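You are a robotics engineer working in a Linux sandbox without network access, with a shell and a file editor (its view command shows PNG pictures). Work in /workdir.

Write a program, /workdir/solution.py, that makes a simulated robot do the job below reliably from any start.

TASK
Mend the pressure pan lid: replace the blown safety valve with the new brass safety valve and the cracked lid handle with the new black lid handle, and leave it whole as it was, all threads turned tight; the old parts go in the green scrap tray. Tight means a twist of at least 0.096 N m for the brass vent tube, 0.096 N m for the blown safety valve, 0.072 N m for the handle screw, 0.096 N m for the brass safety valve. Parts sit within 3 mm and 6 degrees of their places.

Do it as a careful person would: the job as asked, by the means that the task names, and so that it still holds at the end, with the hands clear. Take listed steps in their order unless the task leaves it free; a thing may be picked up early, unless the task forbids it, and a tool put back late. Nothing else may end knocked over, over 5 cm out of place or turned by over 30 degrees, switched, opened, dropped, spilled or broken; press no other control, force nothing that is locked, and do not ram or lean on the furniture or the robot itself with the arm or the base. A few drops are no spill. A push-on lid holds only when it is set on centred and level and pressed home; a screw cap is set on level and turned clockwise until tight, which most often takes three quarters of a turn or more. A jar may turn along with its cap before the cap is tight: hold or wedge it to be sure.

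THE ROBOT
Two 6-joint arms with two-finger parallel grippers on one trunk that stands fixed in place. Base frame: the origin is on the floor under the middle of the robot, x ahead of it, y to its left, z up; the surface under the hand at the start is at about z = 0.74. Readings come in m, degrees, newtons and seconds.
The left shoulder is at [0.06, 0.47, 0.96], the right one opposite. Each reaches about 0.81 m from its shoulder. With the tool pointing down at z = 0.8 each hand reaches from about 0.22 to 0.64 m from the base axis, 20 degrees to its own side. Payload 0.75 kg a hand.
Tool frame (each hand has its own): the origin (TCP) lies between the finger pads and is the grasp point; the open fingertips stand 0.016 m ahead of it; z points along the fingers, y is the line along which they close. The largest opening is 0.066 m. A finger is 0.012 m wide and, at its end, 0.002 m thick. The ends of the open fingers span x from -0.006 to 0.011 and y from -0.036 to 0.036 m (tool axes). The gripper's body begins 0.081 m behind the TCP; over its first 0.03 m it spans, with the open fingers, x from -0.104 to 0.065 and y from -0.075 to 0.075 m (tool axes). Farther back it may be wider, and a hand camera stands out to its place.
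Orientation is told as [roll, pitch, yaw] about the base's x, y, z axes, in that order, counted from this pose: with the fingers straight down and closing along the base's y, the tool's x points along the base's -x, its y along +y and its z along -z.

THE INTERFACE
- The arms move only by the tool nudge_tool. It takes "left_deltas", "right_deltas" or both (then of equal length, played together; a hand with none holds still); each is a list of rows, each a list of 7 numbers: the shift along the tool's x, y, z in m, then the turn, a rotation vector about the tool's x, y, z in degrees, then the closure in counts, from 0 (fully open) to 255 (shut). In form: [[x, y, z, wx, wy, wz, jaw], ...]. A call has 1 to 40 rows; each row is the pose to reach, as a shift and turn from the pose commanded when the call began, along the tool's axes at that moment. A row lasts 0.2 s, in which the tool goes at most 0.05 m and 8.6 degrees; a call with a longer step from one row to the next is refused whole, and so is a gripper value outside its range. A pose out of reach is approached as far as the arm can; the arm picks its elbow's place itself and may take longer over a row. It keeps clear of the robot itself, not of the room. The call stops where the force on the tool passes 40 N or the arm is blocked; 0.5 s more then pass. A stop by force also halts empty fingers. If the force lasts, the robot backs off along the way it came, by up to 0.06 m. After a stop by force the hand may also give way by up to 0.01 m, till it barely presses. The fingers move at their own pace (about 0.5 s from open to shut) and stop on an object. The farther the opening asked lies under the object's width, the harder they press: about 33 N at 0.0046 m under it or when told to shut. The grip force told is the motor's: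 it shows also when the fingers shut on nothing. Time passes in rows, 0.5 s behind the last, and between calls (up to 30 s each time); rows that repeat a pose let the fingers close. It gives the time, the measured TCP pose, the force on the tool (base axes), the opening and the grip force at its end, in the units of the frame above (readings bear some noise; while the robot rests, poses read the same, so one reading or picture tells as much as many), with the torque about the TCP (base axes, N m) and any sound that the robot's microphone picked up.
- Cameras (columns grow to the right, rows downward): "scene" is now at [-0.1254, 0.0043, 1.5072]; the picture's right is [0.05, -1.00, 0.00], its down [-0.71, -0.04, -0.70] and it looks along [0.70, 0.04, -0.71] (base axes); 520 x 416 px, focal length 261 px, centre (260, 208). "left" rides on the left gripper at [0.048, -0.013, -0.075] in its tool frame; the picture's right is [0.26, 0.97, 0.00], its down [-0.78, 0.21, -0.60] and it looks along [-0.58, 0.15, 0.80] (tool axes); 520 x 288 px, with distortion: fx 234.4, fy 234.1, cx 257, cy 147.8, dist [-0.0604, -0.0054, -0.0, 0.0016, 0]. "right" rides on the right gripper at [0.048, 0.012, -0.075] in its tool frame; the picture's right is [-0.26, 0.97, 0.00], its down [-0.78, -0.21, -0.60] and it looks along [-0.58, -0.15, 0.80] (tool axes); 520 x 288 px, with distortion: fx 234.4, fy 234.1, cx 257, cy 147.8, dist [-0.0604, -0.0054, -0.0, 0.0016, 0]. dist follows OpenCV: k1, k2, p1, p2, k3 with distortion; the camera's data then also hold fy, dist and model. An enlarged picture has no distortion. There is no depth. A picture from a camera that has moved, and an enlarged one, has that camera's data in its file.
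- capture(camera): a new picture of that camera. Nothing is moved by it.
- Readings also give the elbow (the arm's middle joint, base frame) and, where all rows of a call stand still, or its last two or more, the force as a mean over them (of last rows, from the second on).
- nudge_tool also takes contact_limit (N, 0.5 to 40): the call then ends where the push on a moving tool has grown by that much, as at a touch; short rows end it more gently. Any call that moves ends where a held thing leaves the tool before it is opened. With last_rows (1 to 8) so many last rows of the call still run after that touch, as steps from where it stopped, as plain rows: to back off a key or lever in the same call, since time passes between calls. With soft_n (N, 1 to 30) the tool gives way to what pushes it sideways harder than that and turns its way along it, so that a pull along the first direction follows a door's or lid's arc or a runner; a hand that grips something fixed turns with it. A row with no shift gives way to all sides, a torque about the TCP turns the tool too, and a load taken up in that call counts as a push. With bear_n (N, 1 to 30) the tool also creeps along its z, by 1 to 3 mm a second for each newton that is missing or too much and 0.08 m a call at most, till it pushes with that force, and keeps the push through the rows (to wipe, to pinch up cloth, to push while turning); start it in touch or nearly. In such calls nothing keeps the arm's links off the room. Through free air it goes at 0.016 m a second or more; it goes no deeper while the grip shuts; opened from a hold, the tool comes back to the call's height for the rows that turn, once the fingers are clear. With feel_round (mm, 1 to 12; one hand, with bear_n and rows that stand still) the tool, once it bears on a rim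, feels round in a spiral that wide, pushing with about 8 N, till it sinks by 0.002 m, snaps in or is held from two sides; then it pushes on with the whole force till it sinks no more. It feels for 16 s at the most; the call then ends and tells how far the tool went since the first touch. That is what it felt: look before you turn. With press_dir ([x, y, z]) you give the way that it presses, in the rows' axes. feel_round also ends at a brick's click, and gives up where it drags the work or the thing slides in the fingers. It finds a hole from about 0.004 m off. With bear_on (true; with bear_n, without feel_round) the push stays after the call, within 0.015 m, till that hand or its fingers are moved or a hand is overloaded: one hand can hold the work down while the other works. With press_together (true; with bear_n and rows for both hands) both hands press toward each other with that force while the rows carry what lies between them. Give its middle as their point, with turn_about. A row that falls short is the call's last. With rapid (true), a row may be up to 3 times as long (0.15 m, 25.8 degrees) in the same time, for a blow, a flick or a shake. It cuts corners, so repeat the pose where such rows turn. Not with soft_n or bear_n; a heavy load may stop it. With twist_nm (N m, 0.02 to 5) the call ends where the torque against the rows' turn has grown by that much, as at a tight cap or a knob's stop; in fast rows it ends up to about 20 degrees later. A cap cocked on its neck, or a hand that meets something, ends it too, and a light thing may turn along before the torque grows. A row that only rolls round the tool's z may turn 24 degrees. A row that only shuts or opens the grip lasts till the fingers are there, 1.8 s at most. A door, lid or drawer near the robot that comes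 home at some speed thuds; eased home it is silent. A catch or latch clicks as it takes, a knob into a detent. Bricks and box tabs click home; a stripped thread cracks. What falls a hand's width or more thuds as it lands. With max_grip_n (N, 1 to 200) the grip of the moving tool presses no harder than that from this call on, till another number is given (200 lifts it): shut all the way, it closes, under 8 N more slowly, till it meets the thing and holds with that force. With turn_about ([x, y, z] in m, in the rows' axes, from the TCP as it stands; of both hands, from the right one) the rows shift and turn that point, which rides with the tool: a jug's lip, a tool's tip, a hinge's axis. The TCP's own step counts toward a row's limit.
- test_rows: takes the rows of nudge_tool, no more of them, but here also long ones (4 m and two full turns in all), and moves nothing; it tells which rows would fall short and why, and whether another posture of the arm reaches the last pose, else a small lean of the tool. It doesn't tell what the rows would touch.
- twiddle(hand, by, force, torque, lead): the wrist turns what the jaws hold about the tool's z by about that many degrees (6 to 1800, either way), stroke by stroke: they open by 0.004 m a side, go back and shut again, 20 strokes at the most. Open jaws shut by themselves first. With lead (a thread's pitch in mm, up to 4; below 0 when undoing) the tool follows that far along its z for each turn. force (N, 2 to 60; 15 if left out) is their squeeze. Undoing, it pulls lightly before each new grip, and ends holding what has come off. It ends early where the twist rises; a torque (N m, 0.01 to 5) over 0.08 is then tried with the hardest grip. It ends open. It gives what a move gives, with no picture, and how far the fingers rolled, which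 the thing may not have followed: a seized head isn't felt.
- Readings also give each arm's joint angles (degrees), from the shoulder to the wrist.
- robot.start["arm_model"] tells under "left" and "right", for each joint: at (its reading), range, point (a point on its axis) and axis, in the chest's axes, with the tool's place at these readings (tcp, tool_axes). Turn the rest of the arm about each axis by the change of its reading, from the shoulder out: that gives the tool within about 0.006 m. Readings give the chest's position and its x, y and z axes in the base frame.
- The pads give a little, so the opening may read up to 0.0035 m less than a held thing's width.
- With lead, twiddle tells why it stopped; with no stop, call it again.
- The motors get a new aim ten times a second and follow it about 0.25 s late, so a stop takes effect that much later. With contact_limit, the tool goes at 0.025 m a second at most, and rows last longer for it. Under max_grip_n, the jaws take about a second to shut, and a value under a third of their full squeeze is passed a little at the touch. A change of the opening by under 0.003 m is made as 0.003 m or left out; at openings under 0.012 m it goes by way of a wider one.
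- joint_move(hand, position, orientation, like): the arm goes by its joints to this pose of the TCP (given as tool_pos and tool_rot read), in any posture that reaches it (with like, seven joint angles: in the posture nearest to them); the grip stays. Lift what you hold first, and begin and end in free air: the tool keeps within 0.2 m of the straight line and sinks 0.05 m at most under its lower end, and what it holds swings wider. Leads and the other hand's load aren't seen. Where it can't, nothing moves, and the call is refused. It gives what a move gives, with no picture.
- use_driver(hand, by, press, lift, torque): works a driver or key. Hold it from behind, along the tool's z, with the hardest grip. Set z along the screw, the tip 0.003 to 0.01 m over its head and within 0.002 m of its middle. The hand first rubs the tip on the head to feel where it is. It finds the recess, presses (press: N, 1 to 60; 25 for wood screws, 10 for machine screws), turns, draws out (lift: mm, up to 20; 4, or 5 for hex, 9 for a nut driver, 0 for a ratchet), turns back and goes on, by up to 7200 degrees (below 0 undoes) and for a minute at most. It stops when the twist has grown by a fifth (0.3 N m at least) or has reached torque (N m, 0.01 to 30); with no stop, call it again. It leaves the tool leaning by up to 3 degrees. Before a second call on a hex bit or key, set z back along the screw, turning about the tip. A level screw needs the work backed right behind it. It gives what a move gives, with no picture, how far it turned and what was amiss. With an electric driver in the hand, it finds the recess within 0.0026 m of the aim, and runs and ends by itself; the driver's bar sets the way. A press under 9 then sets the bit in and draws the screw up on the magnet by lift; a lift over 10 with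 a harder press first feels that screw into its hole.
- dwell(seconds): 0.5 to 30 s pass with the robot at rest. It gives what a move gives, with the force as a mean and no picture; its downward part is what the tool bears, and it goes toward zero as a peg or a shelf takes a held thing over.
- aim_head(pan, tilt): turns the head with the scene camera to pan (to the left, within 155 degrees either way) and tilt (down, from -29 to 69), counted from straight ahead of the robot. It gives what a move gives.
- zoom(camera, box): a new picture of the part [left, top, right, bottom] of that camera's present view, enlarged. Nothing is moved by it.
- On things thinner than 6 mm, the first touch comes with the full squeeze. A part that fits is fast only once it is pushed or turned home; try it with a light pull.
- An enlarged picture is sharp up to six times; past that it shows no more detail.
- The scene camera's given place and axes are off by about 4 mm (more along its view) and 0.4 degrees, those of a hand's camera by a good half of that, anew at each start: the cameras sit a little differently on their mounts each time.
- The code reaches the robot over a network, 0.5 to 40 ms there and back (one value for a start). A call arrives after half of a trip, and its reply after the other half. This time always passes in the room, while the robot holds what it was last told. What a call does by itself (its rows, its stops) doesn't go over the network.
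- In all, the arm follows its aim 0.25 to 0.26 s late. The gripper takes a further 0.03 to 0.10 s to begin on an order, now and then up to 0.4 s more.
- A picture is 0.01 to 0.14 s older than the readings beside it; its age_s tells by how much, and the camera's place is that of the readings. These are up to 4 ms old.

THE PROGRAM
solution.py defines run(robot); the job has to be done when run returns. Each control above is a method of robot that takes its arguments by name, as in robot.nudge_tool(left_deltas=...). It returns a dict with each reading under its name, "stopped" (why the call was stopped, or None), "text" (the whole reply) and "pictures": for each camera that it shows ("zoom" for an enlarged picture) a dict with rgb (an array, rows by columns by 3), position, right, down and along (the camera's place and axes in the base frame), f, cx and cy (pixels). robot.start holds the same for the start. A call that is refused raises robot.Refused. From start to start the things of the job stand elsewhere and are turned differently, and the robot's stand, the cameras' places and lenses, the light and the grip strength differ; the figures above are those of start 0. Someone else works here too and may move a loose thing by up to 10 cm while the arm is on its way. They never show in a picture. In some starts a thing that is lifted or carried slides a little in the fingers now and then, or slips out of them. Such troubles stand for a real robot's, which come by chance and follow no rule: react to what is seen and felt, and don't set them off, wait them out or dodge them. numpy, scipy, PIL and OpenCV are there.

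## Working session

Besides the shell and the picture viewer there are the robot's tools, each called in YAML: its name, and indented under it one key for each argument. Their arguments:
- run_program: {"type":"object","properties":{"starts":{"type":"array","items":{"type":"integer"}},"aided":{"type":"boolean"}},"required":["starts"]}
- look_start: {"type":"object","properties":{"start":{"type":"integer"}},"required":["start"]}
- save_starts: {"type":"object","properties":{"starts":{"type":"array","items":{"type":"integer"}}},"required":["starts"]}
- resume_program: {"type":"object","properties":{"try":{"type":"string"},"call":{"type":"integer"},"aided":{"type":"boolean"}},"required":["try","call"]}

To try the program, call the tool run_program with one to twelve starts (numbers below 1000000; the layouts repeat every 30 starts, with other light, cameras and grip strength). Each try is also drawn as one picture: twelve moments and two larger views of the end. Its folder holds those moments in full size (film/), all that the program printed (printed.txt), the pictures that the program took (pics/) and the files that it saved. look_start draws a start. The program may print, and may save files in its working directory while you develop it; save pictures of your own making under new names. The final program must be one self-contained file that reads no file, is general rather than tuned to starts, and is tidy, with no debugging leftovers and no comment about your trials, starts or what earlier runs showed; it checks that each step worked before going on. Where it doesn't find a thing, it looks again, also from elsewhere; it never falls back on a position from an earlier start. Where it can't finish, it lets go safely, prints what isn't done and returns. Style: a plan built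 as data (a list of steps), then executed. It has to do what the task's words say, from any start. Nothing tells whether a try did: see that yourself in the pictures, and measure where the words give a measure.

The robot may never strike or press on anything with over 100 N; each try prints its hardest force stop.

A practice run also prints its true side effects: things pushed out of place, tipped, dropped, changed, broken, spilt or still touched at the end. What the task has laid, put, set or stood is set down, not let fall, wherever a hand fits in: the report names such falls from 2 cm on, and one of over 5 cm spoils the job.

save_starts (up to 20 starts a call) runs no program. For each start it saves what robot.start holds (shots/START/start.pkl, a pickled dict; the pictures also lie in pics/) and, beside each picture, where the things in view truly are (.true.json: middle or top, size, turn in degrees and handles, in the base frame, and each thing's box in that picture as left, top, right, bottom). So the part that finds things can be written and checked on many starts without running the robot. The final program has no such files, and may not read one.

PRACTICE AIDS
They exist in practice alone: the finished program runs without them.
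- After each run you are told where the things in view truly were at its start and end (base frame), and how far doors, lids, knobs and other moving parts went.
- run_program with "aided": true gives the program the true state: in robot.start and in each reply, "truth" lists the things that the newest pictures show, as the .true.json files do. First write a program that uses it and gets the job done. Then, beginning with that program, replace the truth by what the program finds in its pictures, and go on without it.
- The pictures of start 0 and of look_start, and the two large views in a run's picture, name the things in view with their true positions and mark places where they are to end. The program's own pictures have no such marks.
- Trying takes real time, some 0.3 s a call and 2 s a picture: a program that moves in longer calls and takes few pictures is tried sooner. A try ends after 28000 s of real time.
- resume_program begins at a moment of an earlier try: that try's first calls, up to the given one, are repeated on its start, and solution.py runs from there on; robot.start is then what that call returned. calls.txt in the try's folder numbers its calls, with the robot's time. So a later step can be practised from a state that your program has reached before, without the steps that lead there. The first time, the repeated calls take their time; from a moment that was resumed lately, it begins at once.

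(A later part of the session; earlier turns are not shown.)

```bash
cd /workdir && cat src/90_plan.py exp/dev.py exp/opt.py exp/watch.py mk.sh
```

```text
# ---------------------------------------------------------------- the plan

Step = namedtuple("Step", "text skill part details", defaults=(None, ()))
PLAN = [
    Step("find the things", Job.survey),
    Step("pull the lid within reach", Job.pull_in),
    Step("undo the outer screw", Job.undo, "outer screw"),
    Step("undo the inner screw", Job.undo, "inner screw"),
    Step("stand the inner screw in the rack", Job.shelve, "inner screw"),
    Step("stand the outer screw in the rack", Job.shelve, "outer screw"),
    Step("lay the guard in the repair tray", Job.store, "guard", ("left", "repair tray")),
    Step("lay the cracked handle in the scrap tray", Job.store, "cracked handle", ("right", "scrap tray")),
    Step("undo the blown valve", Job.undo, "blown valve"),
    Step("put the blown valve in the scrap tray", Job.store, "blown valve", ("right", "scrap tray")),
    Step("stand the new valve in its hole", Job.insert, "new valve"),
    Step("screw the new valve in", Job.run_down, "new valve"),
    Step("tighten the new valve", Job.tighten, "new valve"),
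    Step("put the new handle on", Job.mount, "new handle"),
    Step("put the guard on", Job.mount, "guard"),
    Step("stand the inner screw in its hole", Job.insert, "inner screw"),
    Step("stand the outer screw in its hole", Job.insert, "outer screw"),
    Step("screw the outer screw in", Job.run_down, "outer screw"),
    Step("screw the inner screw in", Job.run_down, "inner screw"),
    Step("tighten the inner screw", Job.tighten, "inner screw"),
    Step("tighten the outer screw", Job.tighten, "outer screw"),
    Step("slide the lid back", Job.put_back),
]
TRIES = 6


def execute(job, plan):
    """Work through the steps, each with several tries. Gives those that are left."""
    left, setbacks, shaken = list(plan), Counter(), False
    while left and setbacks[left[0].text] < TRIES:
        step = left[0]
        try:
            if shaken:
                job.recover()
            step.skill(job, *([job.things[step.part]] if step.part else []), *step.details)
            left, shaken = left[1:], False
        except Exception as trouble:
            print(f"Setback in '{step.text}': {trouble}")
            setbacks[step.text] += 1
            shaken = True
    return left


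def leave(job):
    """Let go of everything and take the hands away."""
    with suppress(Exception):
        job.empty_hands()
    for arm in job.arms:
        with suppress(Exception):
            job.park(arm)


def run(robot):
    job = Job(robot)
    left = execute(job, PLAN)
    leave(job)
    print("Not done: " + "; ".join(step.text for step in left) if left else "The lid is mended.")

# ======== dev only
import pickle,time as _time,traceback,base64,builtins
np.set_printoptions(precision=1,suppress=True,linewidth=200)
CALLS=[]; PICS={}; LOOKS=[]; STATES={}; TRUTH={}; BASE=[0]; JOB=[None]; T0=_time.time(); LOG=open('log.txt','w')
def N(): return BASE[0]+len(CALLS)
def P(*a): builtins.print('#%d'%N(),*a,file=LOG); LOG.flush()
def print(*a): builtins.print(*a); P('>>>',*a)
def tw(a,b,about=(0,0,0)): return twist_of(inv(a)@b,np.array(about,float))*[1e3,1e3,1e3,1,1,1]
def note(truth):
    for t in truth or []:
        if 'centre' in t and not(t['name']=='pressure pan lid' and t['centre'][2]>0.84):
            TRUTH.setdefault(t['name'],{})
    for name in {t['name'] for t in truth or [] if 'centre' in t}:
        TRUTH[name]=(N(),[t for t in truth if t['name']==name and 'centre' in t])
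TRUE_NAME={'lid':'pressure pan lid','repair tray':'repair tray','scrap tray':'green scrap tray','cracked handle':'cracked lid handle','guard':'steel hand guard','inner screw':'handle screw','outer screw':'handle screw','blown valve':'blown safety valve','new valve':'brass safety valve','new handle':'black lid handle','screwdriver':'cross screwdriver'}
def true_of(thing):
    n,ts=TRUTH.get(TRUE_NAME[thing.name]) or (0,[])
    if not ts or N()-n>4: return ''
    pts=carry(thing.place,np.vstack([p.points for p in thing.kind.model])); mid=(pts.min(0)+pts.max(0))/2
    t=min(ts,key=lambda t:np.linalg.norm(np.array(t['centre'])-mid))
    return 'TRUE %s y%d t%d'%(' '.join('%d'%round(x*1e3) for x in t['centre']),t['yaw'],t['tilt'])
_call=Link.call
def _spy(s,control,**k):
    try: r=_call(s,control,**k)
    except s.robot.Refused as e: P('REFUSED',control,e); raise
    CALLS.append(dict(control=control,args=k,reply={a:v for a,v in r.items() if a not in('pictures','text')}))
    note(r.get('truth'))
    if r.get('stopped'): P('STOPPED',r['stopped'])
    extra=[l for l in r.get('text','').split('\n') if any(w in l for w in('sound','heard','microph'))]
    if extra: P('SOUND',extra)
    for c,p in r.get('pictures',{}).items():
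        if control in('capture','zoom'):
            p['id']=N(); PICS[N()]=dict(p,rgb=cv2.imencode('.jpg',np.asarray(p['rgb']),[cv2.IMWRITE_JPEG_QUALITY,96,cv2.IMWRITE_JPEG_SAMPLING_FACTOR,cv2.IMWRITE_JPEG_SAMPLING_FACTOR_444])[1].tobytes(),cam=k['camera'])
    return r
Link.call=_spy
_vi=View.__init__
def _v(s,picture,camera=None): _vi(s,picture,camera); s.id=picture.get('id')
View.__init__=_v
def ref(x): return None if x is None else getattr(x,'side',None) or x.name
ARMF=('offsets','doubt','learnt_at','mount','jaw','aim','touching','calibrated','shunned')
def state(job):
    return pickle.dumps(dict(call=N(),now={k:v for k,v in job.link.now.items() if k not in('pictures','text','truth','arm_model')},
        arms=[{n:getattr(a,n) for n in ARMF} for a in job.arms],
        things={n:{k:(ref(v) if k in('holder','viewer') else [(ref(h),x) for h,x in v] if k=='hints' else v) for k,v in t.__dict__.items() if k not in('kind','post')} for n,t in job.things.items()},
        job={k:v for k,v in job.__dict__.items() if isinstance(v,(np.ndarray,float,int,str,tuple)) and k not in('arms','bases')}))
def restore(job,blob,now=False):
    S=pickle.loads(blob); by=lambda n: None if n is None else job.things.get(n) or getattr(job,n)
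    if now: job.link.now=S['now']
    for a,d in zip(job.arms,S['arms']): a.__dict__.update(d); a.read()
    for n,d in S['things'].items(): job.things[n].__dict__.update({k:(by(v) if k in('holder','viewer') else [(by(h),x) for h,x in v] if k=='hints' else v) for k,v in d.items()})
    job.__dict__.update(S['job']); return S
def begin_of(robot):
    st={k:v for k,v in robot.start.items() if k not in('pictures','text')}
    st['pictures']={c:dict(p,rgb=np.zeros_like(np.asarray(p['rgb']))[...,:1].astype(bool).astype(np.uint8)) for c,p in robot.start['pictures'].items()}
    for p in st['pictures'].values(): p['shape']=p.pop('rgb').shape[:2]
    return st
def with_pictures(st):
    return dict(st,pictures={c:dict(p,rgb=np.zeros((*p['shape'],3),np.uint8)) for c,p in st['pictures'].items()})
BEGIN={}
def dump():
    pickle.dump(dict(calls=CALLS,base=BASE[0],looks=LOOKS,states=STATES,begin=BEGIN),open('calls.pkl','wb')); pickle.dump(PICS,open('pics.pkl','wb'))
LAST=[None]
_fa=find_any
def find_any(*a):
    out=_fa(*a); LAST[0]=(out[0].score,out[0].count,out[1]); return out
_sight=Bench.sight
def _s(s,arm,views,base,point,without=None):
    LOOKS.append(dict(n=N(),f='sight',state=state(s),arm=arm.side,views=[(v.id,v.camera) for v in views],thing=base.name,point=point,without=ref(without)))
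    old=inv(arm.place)@base.place; about=carry(inv(base.place),point); t=_time.time()
    ok=_sight(s,arm,views,base,point,without); LOOKS[-1].update(after=state(s),score=LAST[0][0])
    P('  sight',arm.side[0],base.name,'%.2f n%d w%d'%LAST[0],tw(old,inv(arm.place)@base.place,about),'offs',arm.offsets,'at %d %d y%.1f'%(*(base.place[:2,3]*1e3).round(),yaw_of(base.place)),true_of(base),'%.1fs'%(_time.time()-t)); return ok
Bench.sight=_s
_refit=Bench.refit
def _r(s,arm,views,thing,slacks):
    LOOKS.append(dict(n=N(),f='refit',state=state(s),arm=arm.side,views=[(v.id,v.camera) for v in views],thing=thing.name,slacks=slacks))
    old=thing.place; ok=_refit(s,arm,views,thing,slacks); LOOKS[-1].update(after=state(s),score=LAST[0][0])
    fr=arm.place if thing.holder is arm else thing.holder.place if thing.holder else np.eye(4)
    P('  refit',arm.side[0],thing.name,'%.2f n%d w%d'%LAST[0],'moved',twist_of(inv(fr)@thing.place@inv(old)@fr,carry(inv(fr)@old,thing.kind.focus))*[1e3,1e3,1e3,1,1,1],'on',ref(thing.holder),thing.seat[:3,3]*1e3,'y%d t%d'%(yaw_of(thing.seat),angle_between(thing.place[:3,2],UP)),true_of(thing)); return ok
Bench.refit=_r
def logged(cls,name,fmt):
    f=getattr(cls,name)
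    def g(s,*a,**k):
        n=N(); out=f(s,*a,**k); P(*fmt(s,out,N()-n,*a,**k)); return out
    setattr(cls,name,g)
logged(Arm,'settle',lambda s,o,n,goal,point=TIP,**k:('    settle',n,s.miss(goal,point)*[1e3,1e3,1e3,1,1,1]))
logged(Arm,'line_up',lambda s,o,n,goal,point=TIP,**k:('    line_up',n,s.miss(goal,point)*[1e3,1e3,1e3,1,1,1]))
logged(Arm,'plumb',lambda s,o,n,level,point=TIP:('    plumb off %.1f'%((s.height(point)-level)*1e3),'F',s.force))
logged(Arm,'sink',lambda s,o,n,level,point=TIP,*a,**k:('    sink',n,'left %.1f'%(o*1e3),'xyz',carry(s.place,point)*1e3,'F',s.force))
logged(Arm,'grip',lambda s,o,n,opening:('    grip',s.side[0],opening,'%.1f'%(o*1e3),s.link.now[s.side+'_grip_force']))
logged(Arm,'bear',lambda s,o,n,newtons=0:('    bear',newtons,'xyz',carry(s.place,TIP)*1e3,'F',s.force))
logged(Arm,'roll',lambda s,o,n,degrees,pace=23.5,**k:('    roll %.1f'%degrees,k,'q %.1f'%s.joints[5],'T %.3f'%s.torque,'op %.1f'%(s.opening*1e3)))
logged(Arm,'strokes',lambda s,o,n,starts,end:('    strokes',len(starts),'%.0f'%starts[0],end,'xyz',carry(s.place,TIP)*1e3,'F',s.force,'op %.1f T %.2f'%(s.opening*1e3,s.torque),'real',round(_time.time()-T0)))
logged(Arm,'calibrate',lambda s,o,n:('calibrated',s.side,s.mount[:3,3]*1e3))
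logged(Bench,'travel',lambda s,o,n,arm,goal,opening=None:('   travel',arm.side[0],n,'to',carry(goal,TIP)*1e3,'miss',arm.miss(goal,TIP)*[1e3,1e3,1e3,1,1,1]))
logged(Job,'wrench',lambda s,o,n,part,sign,needed:('  WRENCHED',part.name,sign,'calls',n,'wound %d'%part.wound,true_of(part)))
_tb=turn_between
def turn_between(a,b):
    o=_tb(a,b); P('  turn_between',o); return o
logged(Job,'trim',lambda s,o,n,arm,thing:('  trimmed',n,tw(s.lid.place,thing.place,thing.kind.foot)))
logged(Job,'set_down',lambda s,o,n,arm,thing:('  SET DOWN',thing.name,n,ref(thing.holder),thing.lost))
logged(Job,'straighten',lambda s,o,n,arm,thing:('  STRAIGHTENED',thing.name,n,'%.1f'%(s.misfit(thing)*1e3)))
logged(Job,'mount',lambda s,o,n,thing:('  mounted',thing.name,n,'%.1f'%(s.misfit(thing)*1e3)))
logged(Job,'lid_follows',lambda s,o,n,*a:('  follows',o,[round(x,2) for x in FITS[-2:]]))
logged(Job,'engage',lambda s,o,n,part,sign:('  engage',n,'rise %.1f wound %d'%(part.rise*1e3,part.wound),'tip',carry(inv(s.lid.place)@s.left.place,TIP)*1e3-part.seat[:3,3]*[1e3,1e3,0]))
FITS=[]; _fit=fit
def fit(*a,**k):
    o=_fit(*a,**k); FITS.append(o.score); return o
def lean(T): return round(angle_between(T[:3,2],-UP))
_seize=Hands.seize
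def _sz(s,arm,thing,c):
    T=thing.place@c.grip.tool; P(' TAKE',arm.side,thing.name,'cost %.1f'%c.cost,'lean',lean(T),'open',round(c.opening*1e3),'tip',carry(c.grip.tool,TIP)*1e3,'q',arm.posture(T).round()); _seize(s,arm,thing,c)
Hands.seize=_sz
_put=Hands.put
def _pt(s,arm,thing,spot,c):
    T=spot.place(c.seat)@inv(thing.seat); P(' PUT',arm.side,thing.name,ref(spot.holder),c.seat[:3,3]*1e3,round(yaw_of(c.seat)),'cost %.1f'%c.cost,'lean',lean(T),'open',round(c.opening*1e3),'q',arm.posture(T).round()); _put(s,arm,thing,spot,c)
Hands.put=_pt
class Halt(BaseException): pass
STOP_AT=[None]; MAX_SETBACKS=[99]; DEADLINE=[1e9]
def guarded(f):
    def g(job):
        try: f(job)
        except (Trouble,job.link.robot.Refused): dump(); raise
        except Exception as e: STATES['t%d'%N()]=state(job); P('BUG',traceback.format_exc()); raise Trouble('BUG '+repr(e))
    return g
Job.recover=guarded(Job.recover)
def traced(i,step):
    def skill(job,*a):
        if i==STOP_AT[0] or _time.time()-T0>DEADLINE[0]: raise Halt()
        STATES.setdefault(i,state(job)); P('STEP',i,step.text,'t',job.link.now['t'],'real',round(_time.time()-T0))
        try: step.skill(job,*a)
        except Trouble:
            STATES['t%d'%N()]=state(job); MAX_SETBACKS[0]-=1; dump()
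            if MAX_SETBACKS[0]<0: P(traceback.format_exc(limit=-3)); raise Halt()
            raise
        except (Halt,job.link.robot.Refused): raise
        except Exception as e:
            STATES['t%d'%N()]=state(job); MAX_SETBACKS[0]-=2; P('BUG',traceback.format_exc()); raise Trouble('BUG '+repr(e))
    return step._replace(skill=skill)
SAVED=None; FIRST=[0]
def run(robot):
    if SAVED: 
        robot.start.update({k:v for k,v in with_pictures(SAVED['begin']).items() if k in('arm_model','chest position','chest axes','pictures')})
    BEGIN.update(SAVED['begin'] if SAVED else begin_of(robot)); note(robot.start.get('truth'))
    job=JOB[0]=Job(robot)
    if SAVED: BASE[0]=restore(job,SAVED['state'])['call']
    try:
        extra(job)
        left=execute(job,[traced(i,s) for i,s in enumerate(PLAN)][FIRST[0]:])
        leave(job)
        print('left:',[s.text for s in left][:1],'real',round(_time.time()-T0))
    except Halt: print('halted; real',round(_time.time()-T0))
    except Exception: P(traceback.format_exc()); print('CRASH',traceback.format_exc()[-200:])
    finally: STATES['end']=state(job); dump()
def extra(job): pass
STOP_AT[0]=None; MAX_SETBACKS[0]=10; DEADLINE[0]=6900

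# ---- finder logging and drop tests
_locate=Finder.locate
def _lc(s,b):
    FITS.clear(); _locate(s,b); P('located',b.name,b.seat[:3,3]*1e3,'y%.1f'%yaw_of(b.seat),np.round(np.array(FITS)*100),true_of(b))
Finder.locate=_lc
logged(Finder,'map_table',lambda s,o,n:('edges',(s.edges*1e3).round().tolist()))
logged(Finder,'guesses',lambda s,o,n,view,thing,postures,middle,half:('  guesses',view.id,middle[:2]*1e3,' '.join('%.2f@%d,%d'%(a,*(p[:2]*1e3)) for a,p in sorted(o,key=lambda g:-g[0])[:3])))
_ident=Finder.identify
def _id(s,t,point):
    LOOKS.append(dict(n=N(),f='identify',state=state(s),thing=t.name,point=point)); FITS.clear(); ok=_ident(s,t,point)
    P(' identify',t.name,point*1e3,'%.2f'%ok.score,*((carry(ok.place,t.kind.middle)*1e3,'t%d'%angle_between(ok.place[:3,2],UP)) if ok.score else ()),'TRUE',[(np.round(np.array(v['centre'])*1e3).tolist(),v['tilt']) for v in TRUTH.get(TRUE_NAME[t.name],(0,[]))[1]]); return ok
Finder.identify=_id
_search=Finder.search
def _se(s,t):
    P('SEARCH',t.name,[ (np.round(np.array(v['centre'])*1e3).tolist(),v['tilt']) for v in TRUTH.get(TRUE_NAME[t.name],(0,[]))[1]]); _search(s,t); P('FOUND',t.name,ref(t.holder),carry(t.place,t.kind.middle)*1e3,'t%d'%angle_between(t.place[:3,2],UP))
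Finder.search=_se
logged(Fitting,'learn',lambda s,o,n:('  learnt',s.error*1e3,'height %.1f'%(s.height*1e3)))
logged(Fitting,'sink',lambda s,o,n,height,spare=0.0:('  sunk to %.1f'%(s.height*1e3),'aside',(carry(s.arm.place,s.foot)-s.point(0))[:2]*1e3,'holes',(s.holes()[:,:2]*1e3).round(1).tolist()))
logged(Hands,'plug',lambda s,o,n,way:('  PLUGGED',way.thing.name,n,'%.1f'%(way.height*1e3)))
logged(Finder,'is_at',lambda s,o,n,thing,holder,seat:('  is_at',thing.name,ref(holder),o))
logged(Arm,'meets_body',lambda s,o,n,joints:('    meets_body',o))
#!/bin/bash
cat src/*.py exp/dev.py "$@" > solution.py; python3 -c "import ast;ast.parse(open('solution.py').read())"
```

```bash
cd /workdir && cat src/40_arm.py src/30_models.py src/50_things.py
```

```text
# ---------------------------------------------------------------- the arms

JOINTS = [0, 1, 3, 4, 5, 6]
LEAD_UP = np.array([0.10, 0.52, 0.32, 0.10, 0.12, 0.10])
LEAD_DOWN = np.array([0.10, 0.98, 0.30, 0.10, 0.12, 0.10])
MOST_LEAD = np.array([1.0, 2.5, 1.5, 0.6, 0.6, 0.6])
LEAD_AT_REST = (LEAD_UP - LEAD_DOWN) / 2
SOFTNESS = np.array([0.1, 0.22, 0.18, 0.0, 0.0, 0.0])
OFFSET_DOUBT = np.array([1.0, 1.0, 1.0, 2.0, 2.0, 2.0])
STICK = np.array([0.08, 0.12, 0.12, 0.10, 0.10, 0.10])
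JOINT_CHOICES = [[j for j in range(6) if k >> j & 1] for k in range(1, 64)]
SHUT = 255.0
WRIST = np.array([0.0, 0.0, -0.2])


def jaw_for(opening):
    return float(np.interp(opening / MM, [0.0, 11.8, 14.0, 26.9, 45.1, 66.1], [SHUT, 210, 200, 150, 80, 0]))


class Trouble(Exception):
    """A step did not work."""


class Link:
    """Calls the robot and keeps its newest readings."""

    def __init__(self, robot):
        self.robot, self.now, self.arms = robot, robot.start, []

    def call(self, control, **arguments):
        reply = getattr(self.robot, control)(**arguments)
        if "left_tool_pos" in reply:
            self.now = reply
            for arm in self.arms:
                arm.read()
        return reply

    def picture(self, camera):
        return self.call("capture", camera=camera)["pictures"][camera]

    def enlarged(self, camera, lens, point, span):
        """A picture that is about `span` high at a point. `lens` is the camera's whole view."""
        times = min(lens.height / (span * lens.scale(point)), 6.0)
        if times < 1.1:
            return self.picture(camera)
        half = np.array([lens.width, lens.height]) / times / 2
        middle = np.clip(lens.project(point), half, (lens.width, lens.height) - half)
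        corners = [float(x) for x in (*(middle - half), *(middle + half))]
        return self.call("zoom", camera=camera, box=corners)["pictures"]["zoom"]


class Chain:
    """The kinematics of one arm, angles in degrees."""

    def __init__(self, model, chest):
        self.zero = np.array(model["at"])[JOINTS]
        self.limits = np.array(model["range"])[JOINTS]
        self.points = carry(chest, np.array(model["point"])[JOINTS])
        self.axes = unit(np.array(model["axis"])[JOINTS]) @ chest[:3, :3].T
        u, _, v = np.linalg.svd(np.array(model["tool_axes"]).T)
        self.end = chest @ pose(model["tcp"], u @ v)

    def walk(self, joints):
        """The tool's pose, and a point on each joint's axis with its direction."""
        motion, points, axes = np.eye(4), [], []
        for point, axis, angle in zip(self.points, self.axes, joints - self.zero):
            points.append(carry(motion, point)), axes.append(motion[:3, :3] @ axis)
            rot = turn(axis * angle)
            motion = motion @ pose(point - rot @ point, rot)
        return motion @ self.end, np.array(points), np.array(axes)

    def forward(self, joints):
        return self.walk(joints)[0]

    def slopes(self, joints, point):
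        """How a point that rides with the tool shifts (m) and turns (degrees) for a degree of each joint."""
        _, points, axes = self.walk(joints)
        return np.vstack([np.radians(np.cross(axes, point - points)).T, axes.T])

    def solve(self, goal, joints):
        """The joint angles nearest to the given ones that reach a pose, or None."""
        joints, weights = np.array(joints, float), np.array([300.0] * 3 + [1.0] * 3)
        for _ in range(25):
            here = self.forward(joints)
            miss = twist_of(goal @ inv(here), here[:3, 3]) * weights
            if np.abs(miss).max() < 2e-3:
                return joints
            slopes = self.slopes(joints, here[:3, 3]) * weights[:, None]
            step = np.linalg.solve(slopes.T @ slopes + 1e-4 * np.eye(6), slopes.T @ miss)
            joints += step * min(1.0, 20 / max(np.abs(step).max(), 1e-9))
        return None


def between(a, b, share):
    return pose(a[:3, 3] + share * (b[:3, 3] - a[:3, 3]),
                turn(share * turn_of(b[:3, :3] @ a[:3, :3].T)) @ a[:3, :3])


def gap(a, b):
    """How far two poses lie apart, in m and in degrees."""
    return np.linalg.norm(a[:3, 3] - b[:3, 3]), np.linalg.norm(turn_of(a[:3, :3].T @ b[:3, :3]))


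class Arm:
    """One arm with its hand and camera.

    The joints truly stand a few degrees off their readings; `offsets` is learnt from every look at a
    thing that lies level. They also stick, so `aim`, their command, is kept ahead of them."""

    def __init__(self, link, side):
        self.link, self.side = link, side
        start = link.robot.start
        chest = pose(start["chest position"], np.array(start["chest axes"], float).T)
        self.chain = Chain(start["arm_model"][side], chest)
        self.offsets, self.doubt = np.zeros(6), np.diag(OFFSET_DOUBT ** 2)
        self.learnt_at = None
        self.jaw, self.touching, self.calibrated, self.shunned = 0.0, False, False, []
        self.read()
        self.lens = View(start["pictures"][side])
        self.mount = inv(self.told) @ self.lens.camera
        self.aim = self.joints + self.felt_lead()
        link.arms.append(self)

    def reading(self, name):
        return np.array(self.link.now[f"{self.side}_{name}"], float)

    def read(self):
        rot = Rotation.from_euler("xyz", self.reading("tool_rot"), degrees=True).as_matrix() @ DOWNWARD
        self.told = pose(self.reading("tool_pos"), rot)
        angles = self.reading("joint angles")[JOINTS]
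        solved = self.chain.solve(self.told, angles)
        self.joints = angles if solved is None else solved
        self.opening = float(self.reading("opening"))
        self.force = self.reading("mean force" if f"{self.side}_mean force" in self.link.now else "wrist_force")
        self.torque = float(-self.reading("torque") @ rot[:, 2])

    def felt_lead(self):
        """How far the commands lead the joints, by the force reading. Friction shows in it only by half."""
        wrist = self.chain.walk(self.joints)[1][4]
        torques = -np.degrees(self.force @ self.chain.slopes(self.joints, wrist)[:3])
        return SOFTNESS * torques * (1 if self.touching else 2)

    @property
    def place(self):
        return self.chain.forward(self.joints + self.offsets)

    def distance(self, points):
        """How far points lie from the shoulder, seen from above."""
        return np.linalg.norm((points - self.chain.points[0])[..., :2], axis=-1)

    def joints_for(self, goal, near):
        joints = self.chain.solve(goal, near + self.offsets)
        return None if joints is None else joints - self.offsets

    def posture(self, goal):
        """The joint angles that reach a pose with the elbow up and the wrist bent down, or None."""
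        links, joints = self.chain, self.chain.zero.copy()
        if self.distance(carry(goal, WRIST)) > 0.59:
            return None
        bearings = [np.degrees(np.arctan2(*(a[:3, 3] - links.points[0])[1::-1])) for a in (links.end, goal)]
        joints[0] += (bearings[1] - bearings[0]) * np.sign(links.axes[0][2])
        here, _, axes = links.walk(joints)
        rest = goal[:3, :3] @ (align(here[:3, 2], goal[:3, 2]) @ here[:3, :3]).T
        joints[5] += turn_of(rest) @ goal[:3, 2] * np.sign(axes[5] @ here[:3, 2])
        joints = self.joints_for(goal, joints)
        if joints is None:
            return None
        joints[5] = wrap(joints[5])
        inside = (joints > links.limits[:, 0] + 4) & (joints < links.limits[:, 1] - 4)
        return joints if inside.all() and joints[0] < 70 and joints[2] > 25 and joints[4] > 8 and abs(joints[3]) < 110 else None

    def meets_body(self, joints):
        """Asks the robot whether its own body would keep the hand from a pose, or leave it little room."""
        way = [shift(0.02, 0, 0.05) @ self.chain.forward(self.aim + share * (joints - self.aim)) for share in (0.33, 0.67, 1)]
        rows = self.rows(way + [shift(-7 * MM) @ self.chain.forward(joints)], [self.jaw] * 4)
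        return "4 (" in self.link.call("test_rows", **rows)["text"]

    def strain(self, goal):
        """How awkward a pose is for the arm: 0 where it is easy, infinite out of reach or at the robot's own
        body. Poses like those in which something went wrong count as awkward."""
        joints, body = self.posture(goal), carry(goal, (0, 0, -0.07))
        if joints is None or body[0] < 0.28 and body[2] < 0.9 and (body[0] < 0.22 or self.meets_body(joints)):
            return np.inf
        mishaps = sum(distance < 0.03 and angle < 14 for distance, angle in (gap(goal, tool) for tool in self.shunned))
        over = np.array([3 * (joints[0] - 64), 72 - joints[2], joints[2] - 140, 35 - joints[4], joints[4] - 110,
                         abs(joints[3]) - 55, abs(joints[5]) - 145])
        return float(((np.maximum(over, 0) / 12) ** 2).sum() + (joints[5] / 250) ** 2 + 2.5 * mishaps)

    # ------------------------------------------------------------ moving

    def set_jaw(self, opening):
        if opening is not None:
            self.jaw = jaw_for(opening)

    def rows(self, poses, jaws):
        """The argument of a call that leads the tool through poses, as the robot reads them."""
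        steps = inv(self.chain.forward(self.aim)) @ np.array(poses)
        return {f"{self.side}_deltas": [[float(x) for x in (*step[:3, 3], *turn_of(step[:3, :3]), jaw)]
                                        for step, jaw in zip(steps, jaws)]}

    def play(self, aims, jaws=None, **options):
        """One call through the given joint commands. Gives why it was stopped, or None."""
        rows = self.rows([self.chain.forward(aim) for aim in aims], jaws or [self.jaw] * len(aims))
        stopped = self.link.call("nudge_tool", **rows, **options)["stopped"]
        lead = self.felt_lead()
        if not stopped:
            asked = aims[-1] - self.joints
            lead = asked if self.touching else np.where(SOFTNESS > 0, (asked + lead) / 2, np.clip(asked, -LEAD_UP, LEAD_UP))
        self.aim = self.joints + np.clip(lead, -MOST_LEAD, MOST_LEAD)
        return stopped

    def run(self, aims, jaws=None):
        stopped = self.play(aims, jaws)
        if stopped:
            raise Trouble(f"the {self.side} arm stopped: {stopped}")

    def route(self, goals, pace, turn_pace):
        """Joint commands along straight lines through the goals, each joint led by what it sticks."""
        aims, here, joints, lead = [], self.place, self.joints, self.aim - self.joints
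        for goal in goals:
            length, angle = gap(here, goal)
            rows = int(max(1, np.ceil(length / pace), np.ceil(angle / turn_pace)))
            for row in range(1, rows + 1):
                reached = self.joints_for(between(here, goal, row / rows), joints)
                if reached is None:
                    raise Trouble(f"a place is out of the {self.side} arm's reach")
                way = reached - joints
                lead = lead + np.minimum(np.abs(way) * rows / 0.1, 1) * (np.where(way > 0, LEAD_UP, -LEAD_DOWN) - lead)
                aims.append(reached + lead)
                joints = reached
            here = goal
        return aims

    def move(self, *goals, opening=None, pace=0.025, turn_pace=6.0):
        self.set_jaw(opening)
        self.touching = False
        aims = self.route(goals, pace, turn_pace)
        for part in np.array_split(np.array(aims), int(np.ceil(len(aims) / 24))):
            self.run(list(part))

    def push(self, newtons):
        """What the joint commands must lead by to press straight down."""
        return -newtons * SOFTNESS * np.degrees(self.chain.slopes(self.joints, self.told[:3, 3])[2])

    def bear(self, newtons=0.0):
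        """Take the strain off the joints, so that they don't creep on, and leave a push straight down."""
        self.touching = newtons > 0
        self.play([self.joints + LEAD_AT_REST + self.push(newtons)] * 3)

    def step(self, chosen, by, rows=1):
        """Turn only the chosen joints."""
        aim, way = self.joints + LEAD_AT_REST, np.zeros(6)
        aim[chosen] = self.joints[chosen] + np.where(by > 0, LEAD_UP[chosen], -LEAD_DOWN[chosen])
        way[chosen] = by
        rows = max(rows, int(np.ceil(np.abs(by).sum() / 3)))
        self.run([aim + way * min(row / rows, 1) for row in range(rows + 2)])

    def slopes(self, point):
        return self.chain.slopes(self.joints + self.offsets, carry(self.place, point))

    def miss(self, goal, point):
        """The shift and turn, in the base frame, that would take a point of the tool to its goal."""
        return twist_of(goal @ inv(self.place), carry(self.place, point))

    def settle(self, goal, point=TIP, within=1.2 * MM):
        """Small steps, each by the joints that suit it best, till the tool is near its goal."""
        self.touching = False
        weights = np.array([1 / within] * 3 + [1.5] * 3)
        for _ in range(4):
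            want, slopes = self.miss(goal, point) * weights, self.slopes(point) * weights[:, None]
            if np.abs(want).max() < 1:
                break
            options = []
            for chosen in JOINT_CHOICES:
                part = slopes[:, chosen]
                step = np.linalg.lstsq(part, want, rcond=None)[0]
                options.append((((part @ step - want) ** 2).sum() + ((part * STICK[chosen]) ** 2).sum(), chosen, step))
            _, chosen, step = min(options, key=lambda option: option[0])
            self.step(chosen, 0.9 * step)
        if np.linalg.norm(self.miss(goal, point)[:3]) > 0.01:
            raise Trouble(f"the {self.side} hand does not get to its place")

    def line_up(self, goal, point=TIP, sinking=False, within=0.35 * MM):
        """Turn the wrist, which hardly sticks, till a point of the tool is right over its goal, or till
        `sink` would take it there."""
        self.touching = False
        weights = np.array([1 / within, 1 / within, 2.5])
        for _ in range(7):
            miss, slopes = self.miss(goal, point), self.slopes(point)
            way = slopes[:, 1] / slopes[2, 1] if sinking else np.eye(6)[2]
            miss = (miss - way * miss[2])[[0, 1, 5]] * weights
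            slopes = (slopes - np.outer(way, slopes[2]))[[0, 1, 5], 3:] * weights[:, None]
            if np.abs(miss).max() < 1:
                break
            by = np.linalg.solve(slopes.T @ slopes + 0.3 * np.eye(3), slopes.T @ miss)
            useful = np.abs(by) * np.linalg.norm(slopes, axis=0) > 0.4
            if useful.any():
                self.step(np.arange(3, 6)[useful], by[useful])

    def height(self, point=TIP):
        return carry(self.place, point)[2]

    def plumb(self, level, point=TIP):
        """Take a point straight up or down to a height, by the shoulder and the wrist alone."""
        way = level - self.height(point)
        self.touching = False
        by = np.linalg.lstsq(self.slopes(point)[:3, [1, 3, 4]], way * UP, rcond=0.05)[0]
        self.step([1, 3, 4], by, rows=1 + int(abs(way) / (3 * MM)))

    def sink(self, level, point=TIP, spare=0.0):
< truncated lines 313-352 >
...---------------- seeing

    def views(self, point, *spans):
        """Pictures that are about so high at a point."""
        self.lens.camera = self.place @ self.mount
        return [View(self.link.enlarged(self.side, self.lens, point, span), self.lens.camera) for span in spans]

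    def in_view(self):
        """The hand, as something that hides other things."""
        return hand(self.opening), self.place, 0.5 * MM

    def sight(self, views, model, place, about, strays, others, riders):
        """Fit a thing that lies level, and improve the joint offsets by it. Each of `strays` is a guess at
        how far (m, degrees) it may lie from `place`; the later ones serve where the first fits poorly."""
        doubt = np.zeros((10, 10))
        doubt[:6, :6] = self.doubt
        if self.learnt_at is not None:
            travel = np.abs(self.joints - self.learnt_at)
            doubt[:6, :6] += np.diag(0.02 ** 2 + (0.004 * travel) ** 2 + (0.002 * travel[:5].sum()) ** 2)
        slopes = np.zeros((6, 10))
        slopes[:, :6] = -self.chain.slopes(self.joints + self.offsets, carry(place, about))
        slopes[:3, 6:9], slopes[5, 9] = np.eye(3), 1.0
        slopes = np.kron(np.eye(2), place[:3, :3].T) @ slopes
        priors = [doubt + np.diag([0.0] * 6 + [far, far, 0.4 * MM, turned]) ** 2 for far, turned in strays]
        spreads = [slopes @ prior @ slopes.T + doubts(0.2 * MM, 0.1) for prior in priors]
        seen, which = find_any(views, model, place, spreads, about, others, riders)
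        if seen.score < FAIR:
            return seen
        gain = priors[which] @ slopes.T @ np.linalg.inv(spreads[which])
        change = gain @ twist_of(inv(place) @ seen.place, about)
        self.doubt = (priors[which] - gain @ (spreads[which] - seen.doubt) @ gain.T)[:6, :6]
        before = self.place
        self.offsets, self.learnt_at = self.offsets + change[:6], self.joints
        for view in views:
            view.camera = self.place @ self.mount
        found = self.place @ inv(before) @ seen.place
        level = spin(yaw_of(found))
        return seen._replace(place=pose(carry(found, about) - carry(level, about)) @ level)

    def calibrate(self):
        """Find how the camera sits on its mount, from how it sees the fingers."""
        about, groups = np.array([0.003, 0, 0.016]), []
        for opening in (0.014, 0.05):
            self.grip(opening)
            tips = [about] if opening < 0.02 else [about + (0, side * self.opening / 2, 0) for side in (-1, 1)]
            views = [self.views(carry(self.place, tip - (0, 0, 0.006)), 0.034)[0] for tip in tips]
            for view in views:
                view.camera, view.model = self.mount, fingers(self.opening)
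            groups += views
        tries = [fit(groups, None, place, doubts(3 * MM, 0.25), self.mount[:3, 3], expected=np.eye(4), start=3 * MM)
                 for _, place in seek(groups[0], groups[0].model, [np.eye(4)], 7 * MM, about, grain=0.3 * MM)]
        best = fit(groups, None, max(tries, key=score_of).place, doubts(15 * MM, 0.25), self.mount[:3, 3],
                   expected=np.eye(4), start=0.6 * MM)
        if best.score < FAIR:
            raise Trouble(f"the {self.side} camera does not show the fingers clearly")
        self.mount, self.calibrated = inv(best.place) @ self.mount, True


# ---------------------------------------------------------------- the things, in mm
# Every part of the lid is drawn where it sits on the whole lid: origin on the table under the lid's
# middle, x along the handle. Screws and valves have their origin under the middle of the head.

def sections(*cuts):
    return [(x, side * y, z) for x, y, heights in cuts for side in (-1, 1) for z in heights]


def pair(corners, opening, **options):
    return [Solid([(x, side * (opening / MM / 2 + y), z) for x, y, z in corners], **options) for side in (-1, 1)]


def basin(half_x, half_y, corner, wall, top, chamfer=0):
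    """A tray: its outline, its floor and its four walls."""
    outline = [p for x in (-1, 1) for y in (-1, 1) for z, inset in ((0, chamfer), (2 * chamfer, 0), (top, 0))
               for p in circle(corner - inset, z, x * (half_x - corner), y * (half_y - corner), 24)]
    return ([Solid(outline, fold=60, blocks=False), box(-half_x + 3, half_x - 3, half_y - 3, 0, 4, weight=0)]
            + [box(side * half_x, side * (half_x - wall), half_y - corner / 2, 0, top, weight=0) for side in (-1, 1)]
            + [box(corner / 2 - half_x, half_x - corner / 2, wall / 2, 0, top, side * (half_y - wall / 2), weight=0)
               for side in (-1, 1)])


FINGER_END = [(-1.7, -0.07, 16), (8.34, -0.07, 16), (-1.7, 1.5, 16), (8.34, 1.5, 16)]
FINGER_TIP = FINGER_END + [(-12.2, 2.8, -14), (13, 2.8, -14), (-4, 19, -14), (14.2, 14.8, -14)]
FINGER = FINGER_END + [(-30.4, 7.8, -66), (21.1, 7.8, -66), (-8, 49.3, -66), (24.4, 37.8, -66)]
KNUCKLE = [(x, y, z) for y in (9, 27) for x, z in ((15, -24.5), (21.5, -39), (27.7, -51), (12, -70), (0, -70))]
FINGER_POINTS = np.vstack([samples(pair(FINGER_TIP, 0)[1:], 3.5 * MM), samples(pair(FINGER, 0)[1:] + pair(KNUCKLE, 0)[1:], 12 * MM)])
BODY_POINTS = MM * np.array([(x, y, -74) for x in np.linspace(-110, 70, 10) for y in np.linspace(-80, 80, 7)]
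                            + [(x, y, -115) for x in (-110, 70) for y in np.linspace(-80, 80, 7)]
                            + [(x, y, -57) for x in (45, 70) for y in (-35, 0, 35)])
TIP = np.array([0.0, 0.0, 16 * MM])


def fingers(opening):
    return pair(FINGER_TIP, opening, fold=180)


def hand(opening):
    return pair(FINGER, opening, weight=0) + pair(KNUCKLE, opening, weight=0)


def hand_points(opening):
    finger = FINGER_POINTS + (0, opening / 2, 0)
    return np.vstack([finger, finger * (1, -1, 1), BODY_POINTS])


SWAY = 0.03 * np.maximum(TIP[2] - 0.02 - hand_points(0.0)[:, 2], 0.0)

SCREW = [lathe([(4.6, 0), (4.6, 2.8), (3.72, 4)]), Ring(0, 0, 4, 2.8), lathe([(2, -18), (2.5, -17.3), (2.5, 0)], fold=60, weight=2)]
SLOT = MM * np.array([[[(r, side * y, 1.15 * r - 3.15) for r in np.linspace(0.9, 2.45, 6)] for side in (-1, 1)] for y in (0.54, 0.78)])
VALVE = [lathe([(10.35, 0), (10.35, 10.9)], n=6), lathe([(4.45, 10.9), (4.45, 12)]), lathe([(3.9, -7), (3.9, 0)])]
GUARD = [box(77, 121, 13, 50, 52), box(121, 123, 16.8, 50, 72)] + [Ring(x, 0, 52, 3.33) for x in (86, 110)]
HANDLE = [box(74, 124, 15, 36, 50),
          rounded(sections((36, 9.24, (53.2, 54.4)), (71.1, 11.94, (53.2, 54.4))), 3),
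          rounded(sections((127.5, 10.7, (36.1, 46)), (160.6, 8.07, (36.1, 46))), 4),
          rounded(sections((160.6, 8.07, (36.1, 46)), (242, 11.4, (36.1, 46)), (247.4, 9.25, (36.1, 46)),
                           (250.9, 5.7, (36.1, 46))), 4),
          rounded(sections((235.9, 7.55, (3, 36)), (245.2, 7.55, (3, 36))), 3)]
HANDLE += [Ring(x, 0, 50, 3.16) for x in (86, 110)]
LID = [lathe([(98.3, 0), (98.3, 17.9)], n=96), lathe([(88.05, 20.3), (75.1, 26.6)], n=96),
       lathe([(11, 26.7), (9.5, 36.4)]), lathe([(10.5, 28.7), (9.53, 36.4)], 46), Ring(46, 0, 36.4, 4.4),
       box(75.4, 121.8, 13.55, 21, 36), lathe([(14.67, 46.7), (14.67, 67.85), (7.8, 71.4)]), lathe([(7.8, 71.4), (7.8, 80.7)])]
LID += [part for x in (86, 110) for part in (lathe([(4.82, 36), (4.82, 39.8), (4, 41.45)], x), Ring(x, 0, 41.45, 2.6))]
STUDS, STUD_THREAD = 5.4 * MM, 2.65 * MM
RACK_TOP, RACK_HOLES = 19.0, ((-30.3, 3.1), (-70.4, 3.1), (-115.5, 4.45))
TRAY = basin(160, 110, 17, 5, 12.5) + [box(-134, -12.3, 13, 4, RACK_TOP), box(-66.3, -50.6, 19.5, 4, 40, 65.5)]
TRAY += [Ring(x, 0, RACK_TOP, radius, weight=2) for x, radius in RACK_HOLES]
SCRAP = basin(149.3, 79.2, 14, 4, 29, 2)
DRIVER = moved([lathe([(10, -101), (15.5, -95), (16, -55), (14, -30), (10.5, -17)], n=24, fold=180),
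                lathe([(10.5, -17), (11, -5), (7, 0)], n=24, fold=180), lathe([(2.5, 0), (2.5, 102)], n=12, fold=180)],
               pose((0, 0, 13 * MM), turn((0, 93.4, 0))))


# ---------------------------------------------------------------- what is known of the things

Grip = namedtuple("Grip", "tool width cost")
Thread = namedtuple("Thread", "pitch length period width opening leeway press")
Post = namedtuple("Post", "seat tool half rest")


def grips(pinches, pads):
    """All ways to hold a thing, each as the tool's pose in the thing's frame. A pinch is a point, the line
    to close along, the width there and a cost; a pad is where that point lies on the fingers, and a cost."""
    for point, line, width, cost in pinches:
        for y in (unit(line), -unit(line)):
            for angle in np.arange(0, 360, 7.5):
                x = turn(y * angle) @ unit(np.cross(y, UP + (1e-6, 0, 0)))
                rot = np.array([x, y, np.cross(x, y)]).T
                for across, deep, extra in pads:
                    tool = pose(np.array(point) * MM - rot @ (TIP + (across * MM, 0, -deep * MM)), rot)
                    yield Grip(tool, width * MM, cost + extra)


def round_about(point, angles, width, cost=0.0):
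    return [(point, turn((0, 0, angle))[:, 0], width, cost) for angle in angles]


class Kind:
    """One sort of thing: where to look at it (`focus`, in pictures so high), the point that goes first into
    its seat (`foot`), how to hold it, which of its sides can lie down, and from what slant it rocks onto the first."""

    def __init__(self, model, focus, spans, foot=(0, 0, 0), pinches=(), pads=(), downs=(), thread=None, slants=()):
        self.model, self.spans, self.thread = model, spans, thread
        self.focus, self.foot = np.array(focus) * MM, np.array(foot) * MM
        self.grips = list(grips(pinches, pads))
        self.spins = range(0, 360, thread.period or 30) if thread else [0]
        corners = np.vstack([part.points for part in model])
        self.size = np.ptp(corners, axis=0).max()
        self.points = samples(model, self.size / 16)
        self.body = np.vstack([part.middle + 0.6 * (samples([part], self.size / 5) - part.middle)
                               for part in model if part.blocks])
        faces, self.middle = ConvexHull(corners).equations[:, :3], (corners.min(0) + corners.max(0)) / 2

        def lying(tilt):
            return shift(*-carry(tilt, self.middle)[:2], -carry(tilt, corners)[:, 2].min()) @ tilt

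        self.rests = [lying(pose(rot=align(faces[(faces @ unit(down)).argmax()], -UP))) for down in downs]
        self.slants = [lying(pose(rot=turn((slant, 0, 0))) @ self.rests[0]) for slant in slants]
        self.leans = [lying(pose(rot=turn((0, tilt, 0))) @ spin(angle)) for tilt in (0, 22, 45, 65, 90, 115, 135, 158)
                      for angle in range(0, thread.period or 1, 30)] if thread else self.rests

    def turned(self, postures):
        """Postures in all the headings, some degrees apart, in which they look different."""
        def period(posture):
            return self.thread.period or 1 if self.thread and abs(posture[2, 2]) > 0.99 else 360
        return [spin(heading) @ posture for posture in postures for heading in range(0, period(posture), 15 if self.size < 0.1 else 5)]


X, Y = np.eye(3)[:2]
SCREWS = Kind(SCREW, (0, 0, -4), (0.10, 0.036), (0, 0, -18), round_about((0, 0, 1.5), range(0, 180, 30), 9.0),
              [(2.8, 4, 0), (5, 3.5, 0.8), (2.8, 2.2, 0.8), (5, 2, 1.4)], [(1, 0, -0.1), UP],
              Thread(0.8 * MM, 4.8 * MM, None, 9 * MM, 0.013, 1.2 * MM, 6))
VALVES = Kind(VALVE, (0, 0, 3), (0.10, 0.04), (0, 0, -7),
              round_about((0, 0, 5.5), (30, 90, 150), 17.9) + round_about((0, 0, 5.5), (0, 60, 120), 20.7, 2.0),
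              [(2, 6, 0), (4, 4, 0.4), (5, 2.5, 1.0)], [-UP, (0.866, 0.5, 0), UP], Thread(1.3 * MM, 4.0 * MM, 60, 18 * MM, 0.028, 1.6 * MM, 14))
GUARDS = Kind(GUARD, (105, 0, 54), (0.11, 0.055), (98, 0, 50),
              [((122, 0, 63), Y, 33.6, 0), ((100, 0, 51), Y, 26, 3), ((88, 0, 51), UP, 2, 3), ((122, 0, 64), X, 2, 3)],
              [(2.5, 6, 0), (4, 3, 1)], [-UP, X, Y, -Y, (-0.41, 0, 0.91)])
HANDLES = Kind(HANDLE, (112, 0, 48), (0.2, 0.075), (98, 0, 36),
               [((x, 0, z), line, width, cost) for x, z, cost in ((112, 44, 0), (140, 41, 0.3), (175, 41, 0.5))
                for line, width in ((Y, 30), (UP, 16))] + [((240.5, 0, 8), X, 15.3, 3)],
               [(3, 5.5, 0), (4, 3, 1)], [(-0.2, 0, -1), Y, -Y, UP], slants=(-14, 14))
LIDS = Kind(LID, (85, 0, 45), (0.2, 0.06), pinches=[((95, 0, 40), Y, 30, 0)], pads=[(3, 10, 0), (3, 3, 1)])
TRAYS = Kind(TRAY, (-50, 0, 19), (0.2, 0.06))
SCRAPS = Kind(SCRAP, (0, 0, 15), (0.3,))
DRIVERS = Kind(DRIVER, (-50, 0, 15), (0.2,))


STEEL = (-0.5, 0.5), (-0.1, 0.3), (28, 256)
BRASS = (0.4, 1.6), (0.15, 0.7), (25, 256)
SOOTY = (-0.3, 0.6), (-0.1, 0.35), (0, 80)
BLACK = (-0.6, 0.35), (-0.1, 0.3), (0, 80)
FADED = (-0.2, 0.5), (-0.1, 0.25), (25, 140)


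def work_pose(x, z, lean=0.0):
    return shift(x * MM, 0, z * MM) @ pose(rot=turn((0, -lean, 0)) @ DOWNWARD) @ shift(0, 0, -TIP[2])


INNER = Post(shift(86 * MM, 0, 52 * MM), work_pose(87.2, 52.4), 19, 0)
OUTER = Post(shift(110 * MM, 0, 52 * MM), work_pose(110.2, 53.6, 8), 19, 4)
VENT = Post(shift(46 * MM, 0, 36.4 * MM), work_pose(47, 39.3), 30, 0)


class Thing:
    """A thing and its `seat` on its `holder`: a tray, the lid, an arm or, without one, the table."""

    def __init__(self, name, kind, tint=None, holder=None, seat=None, post=None, seen=True):
        self.name, self.kind, self.tint, self.holder, self.seat, self.post = name, kind, tint, holder, seat, post
        self.seen, self.lost, self.tries = seen, False, 0
        self.viewer, self.stray, self.slots, self.hints, self.misses = None, None, None, [], []
        self.wound = self.full if post and holder else 0.0

    @property
    def full(self):
        """The degrees that take a screw or valve from the start of its thread to its seat; `wound` counts them."""
        return 360 * self.kind.thread.length / self.kind.thread.pitch

    @property
    def rise(self):
        return self.seat[2, 3] - self.post.seat[2, 3]

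    @property
    def place(self):
        return self.seat if self.holder is None else self.holder.place @ self.seat

    @property
    def focus(self):
        return carry(self.place, self.kind.focus)

    def put(self, holder, place):
        self.holder, self.seat = holder, place if holder is None else inv(holder.place) @ place


class Spot:
    """Where a thing is to go: any of some seats on a holder, `depth` deep in a hole, which may lead through
    some loose `plates`. A hole wants an upright hand."""

    def __init__(self, holder, seats, depth=0.0, plates=()):
        self.holder, self.seats, self.depth, self.plates = holder, seats, depth, plates
        self.fuss = 3.2 if depth else 1.0

    def place(self, seat):
        return seat if self.holder is None else self.holder.place @ seat


class Lost(Trouble):
    """A thing is not where it was thought to be."""

    def __init__(self, thing):
        super().__init__(f"the {thing.name} is not where it was")
        thing.lost, thing.hints = True, [(thing.holder, thing.seat)]
```

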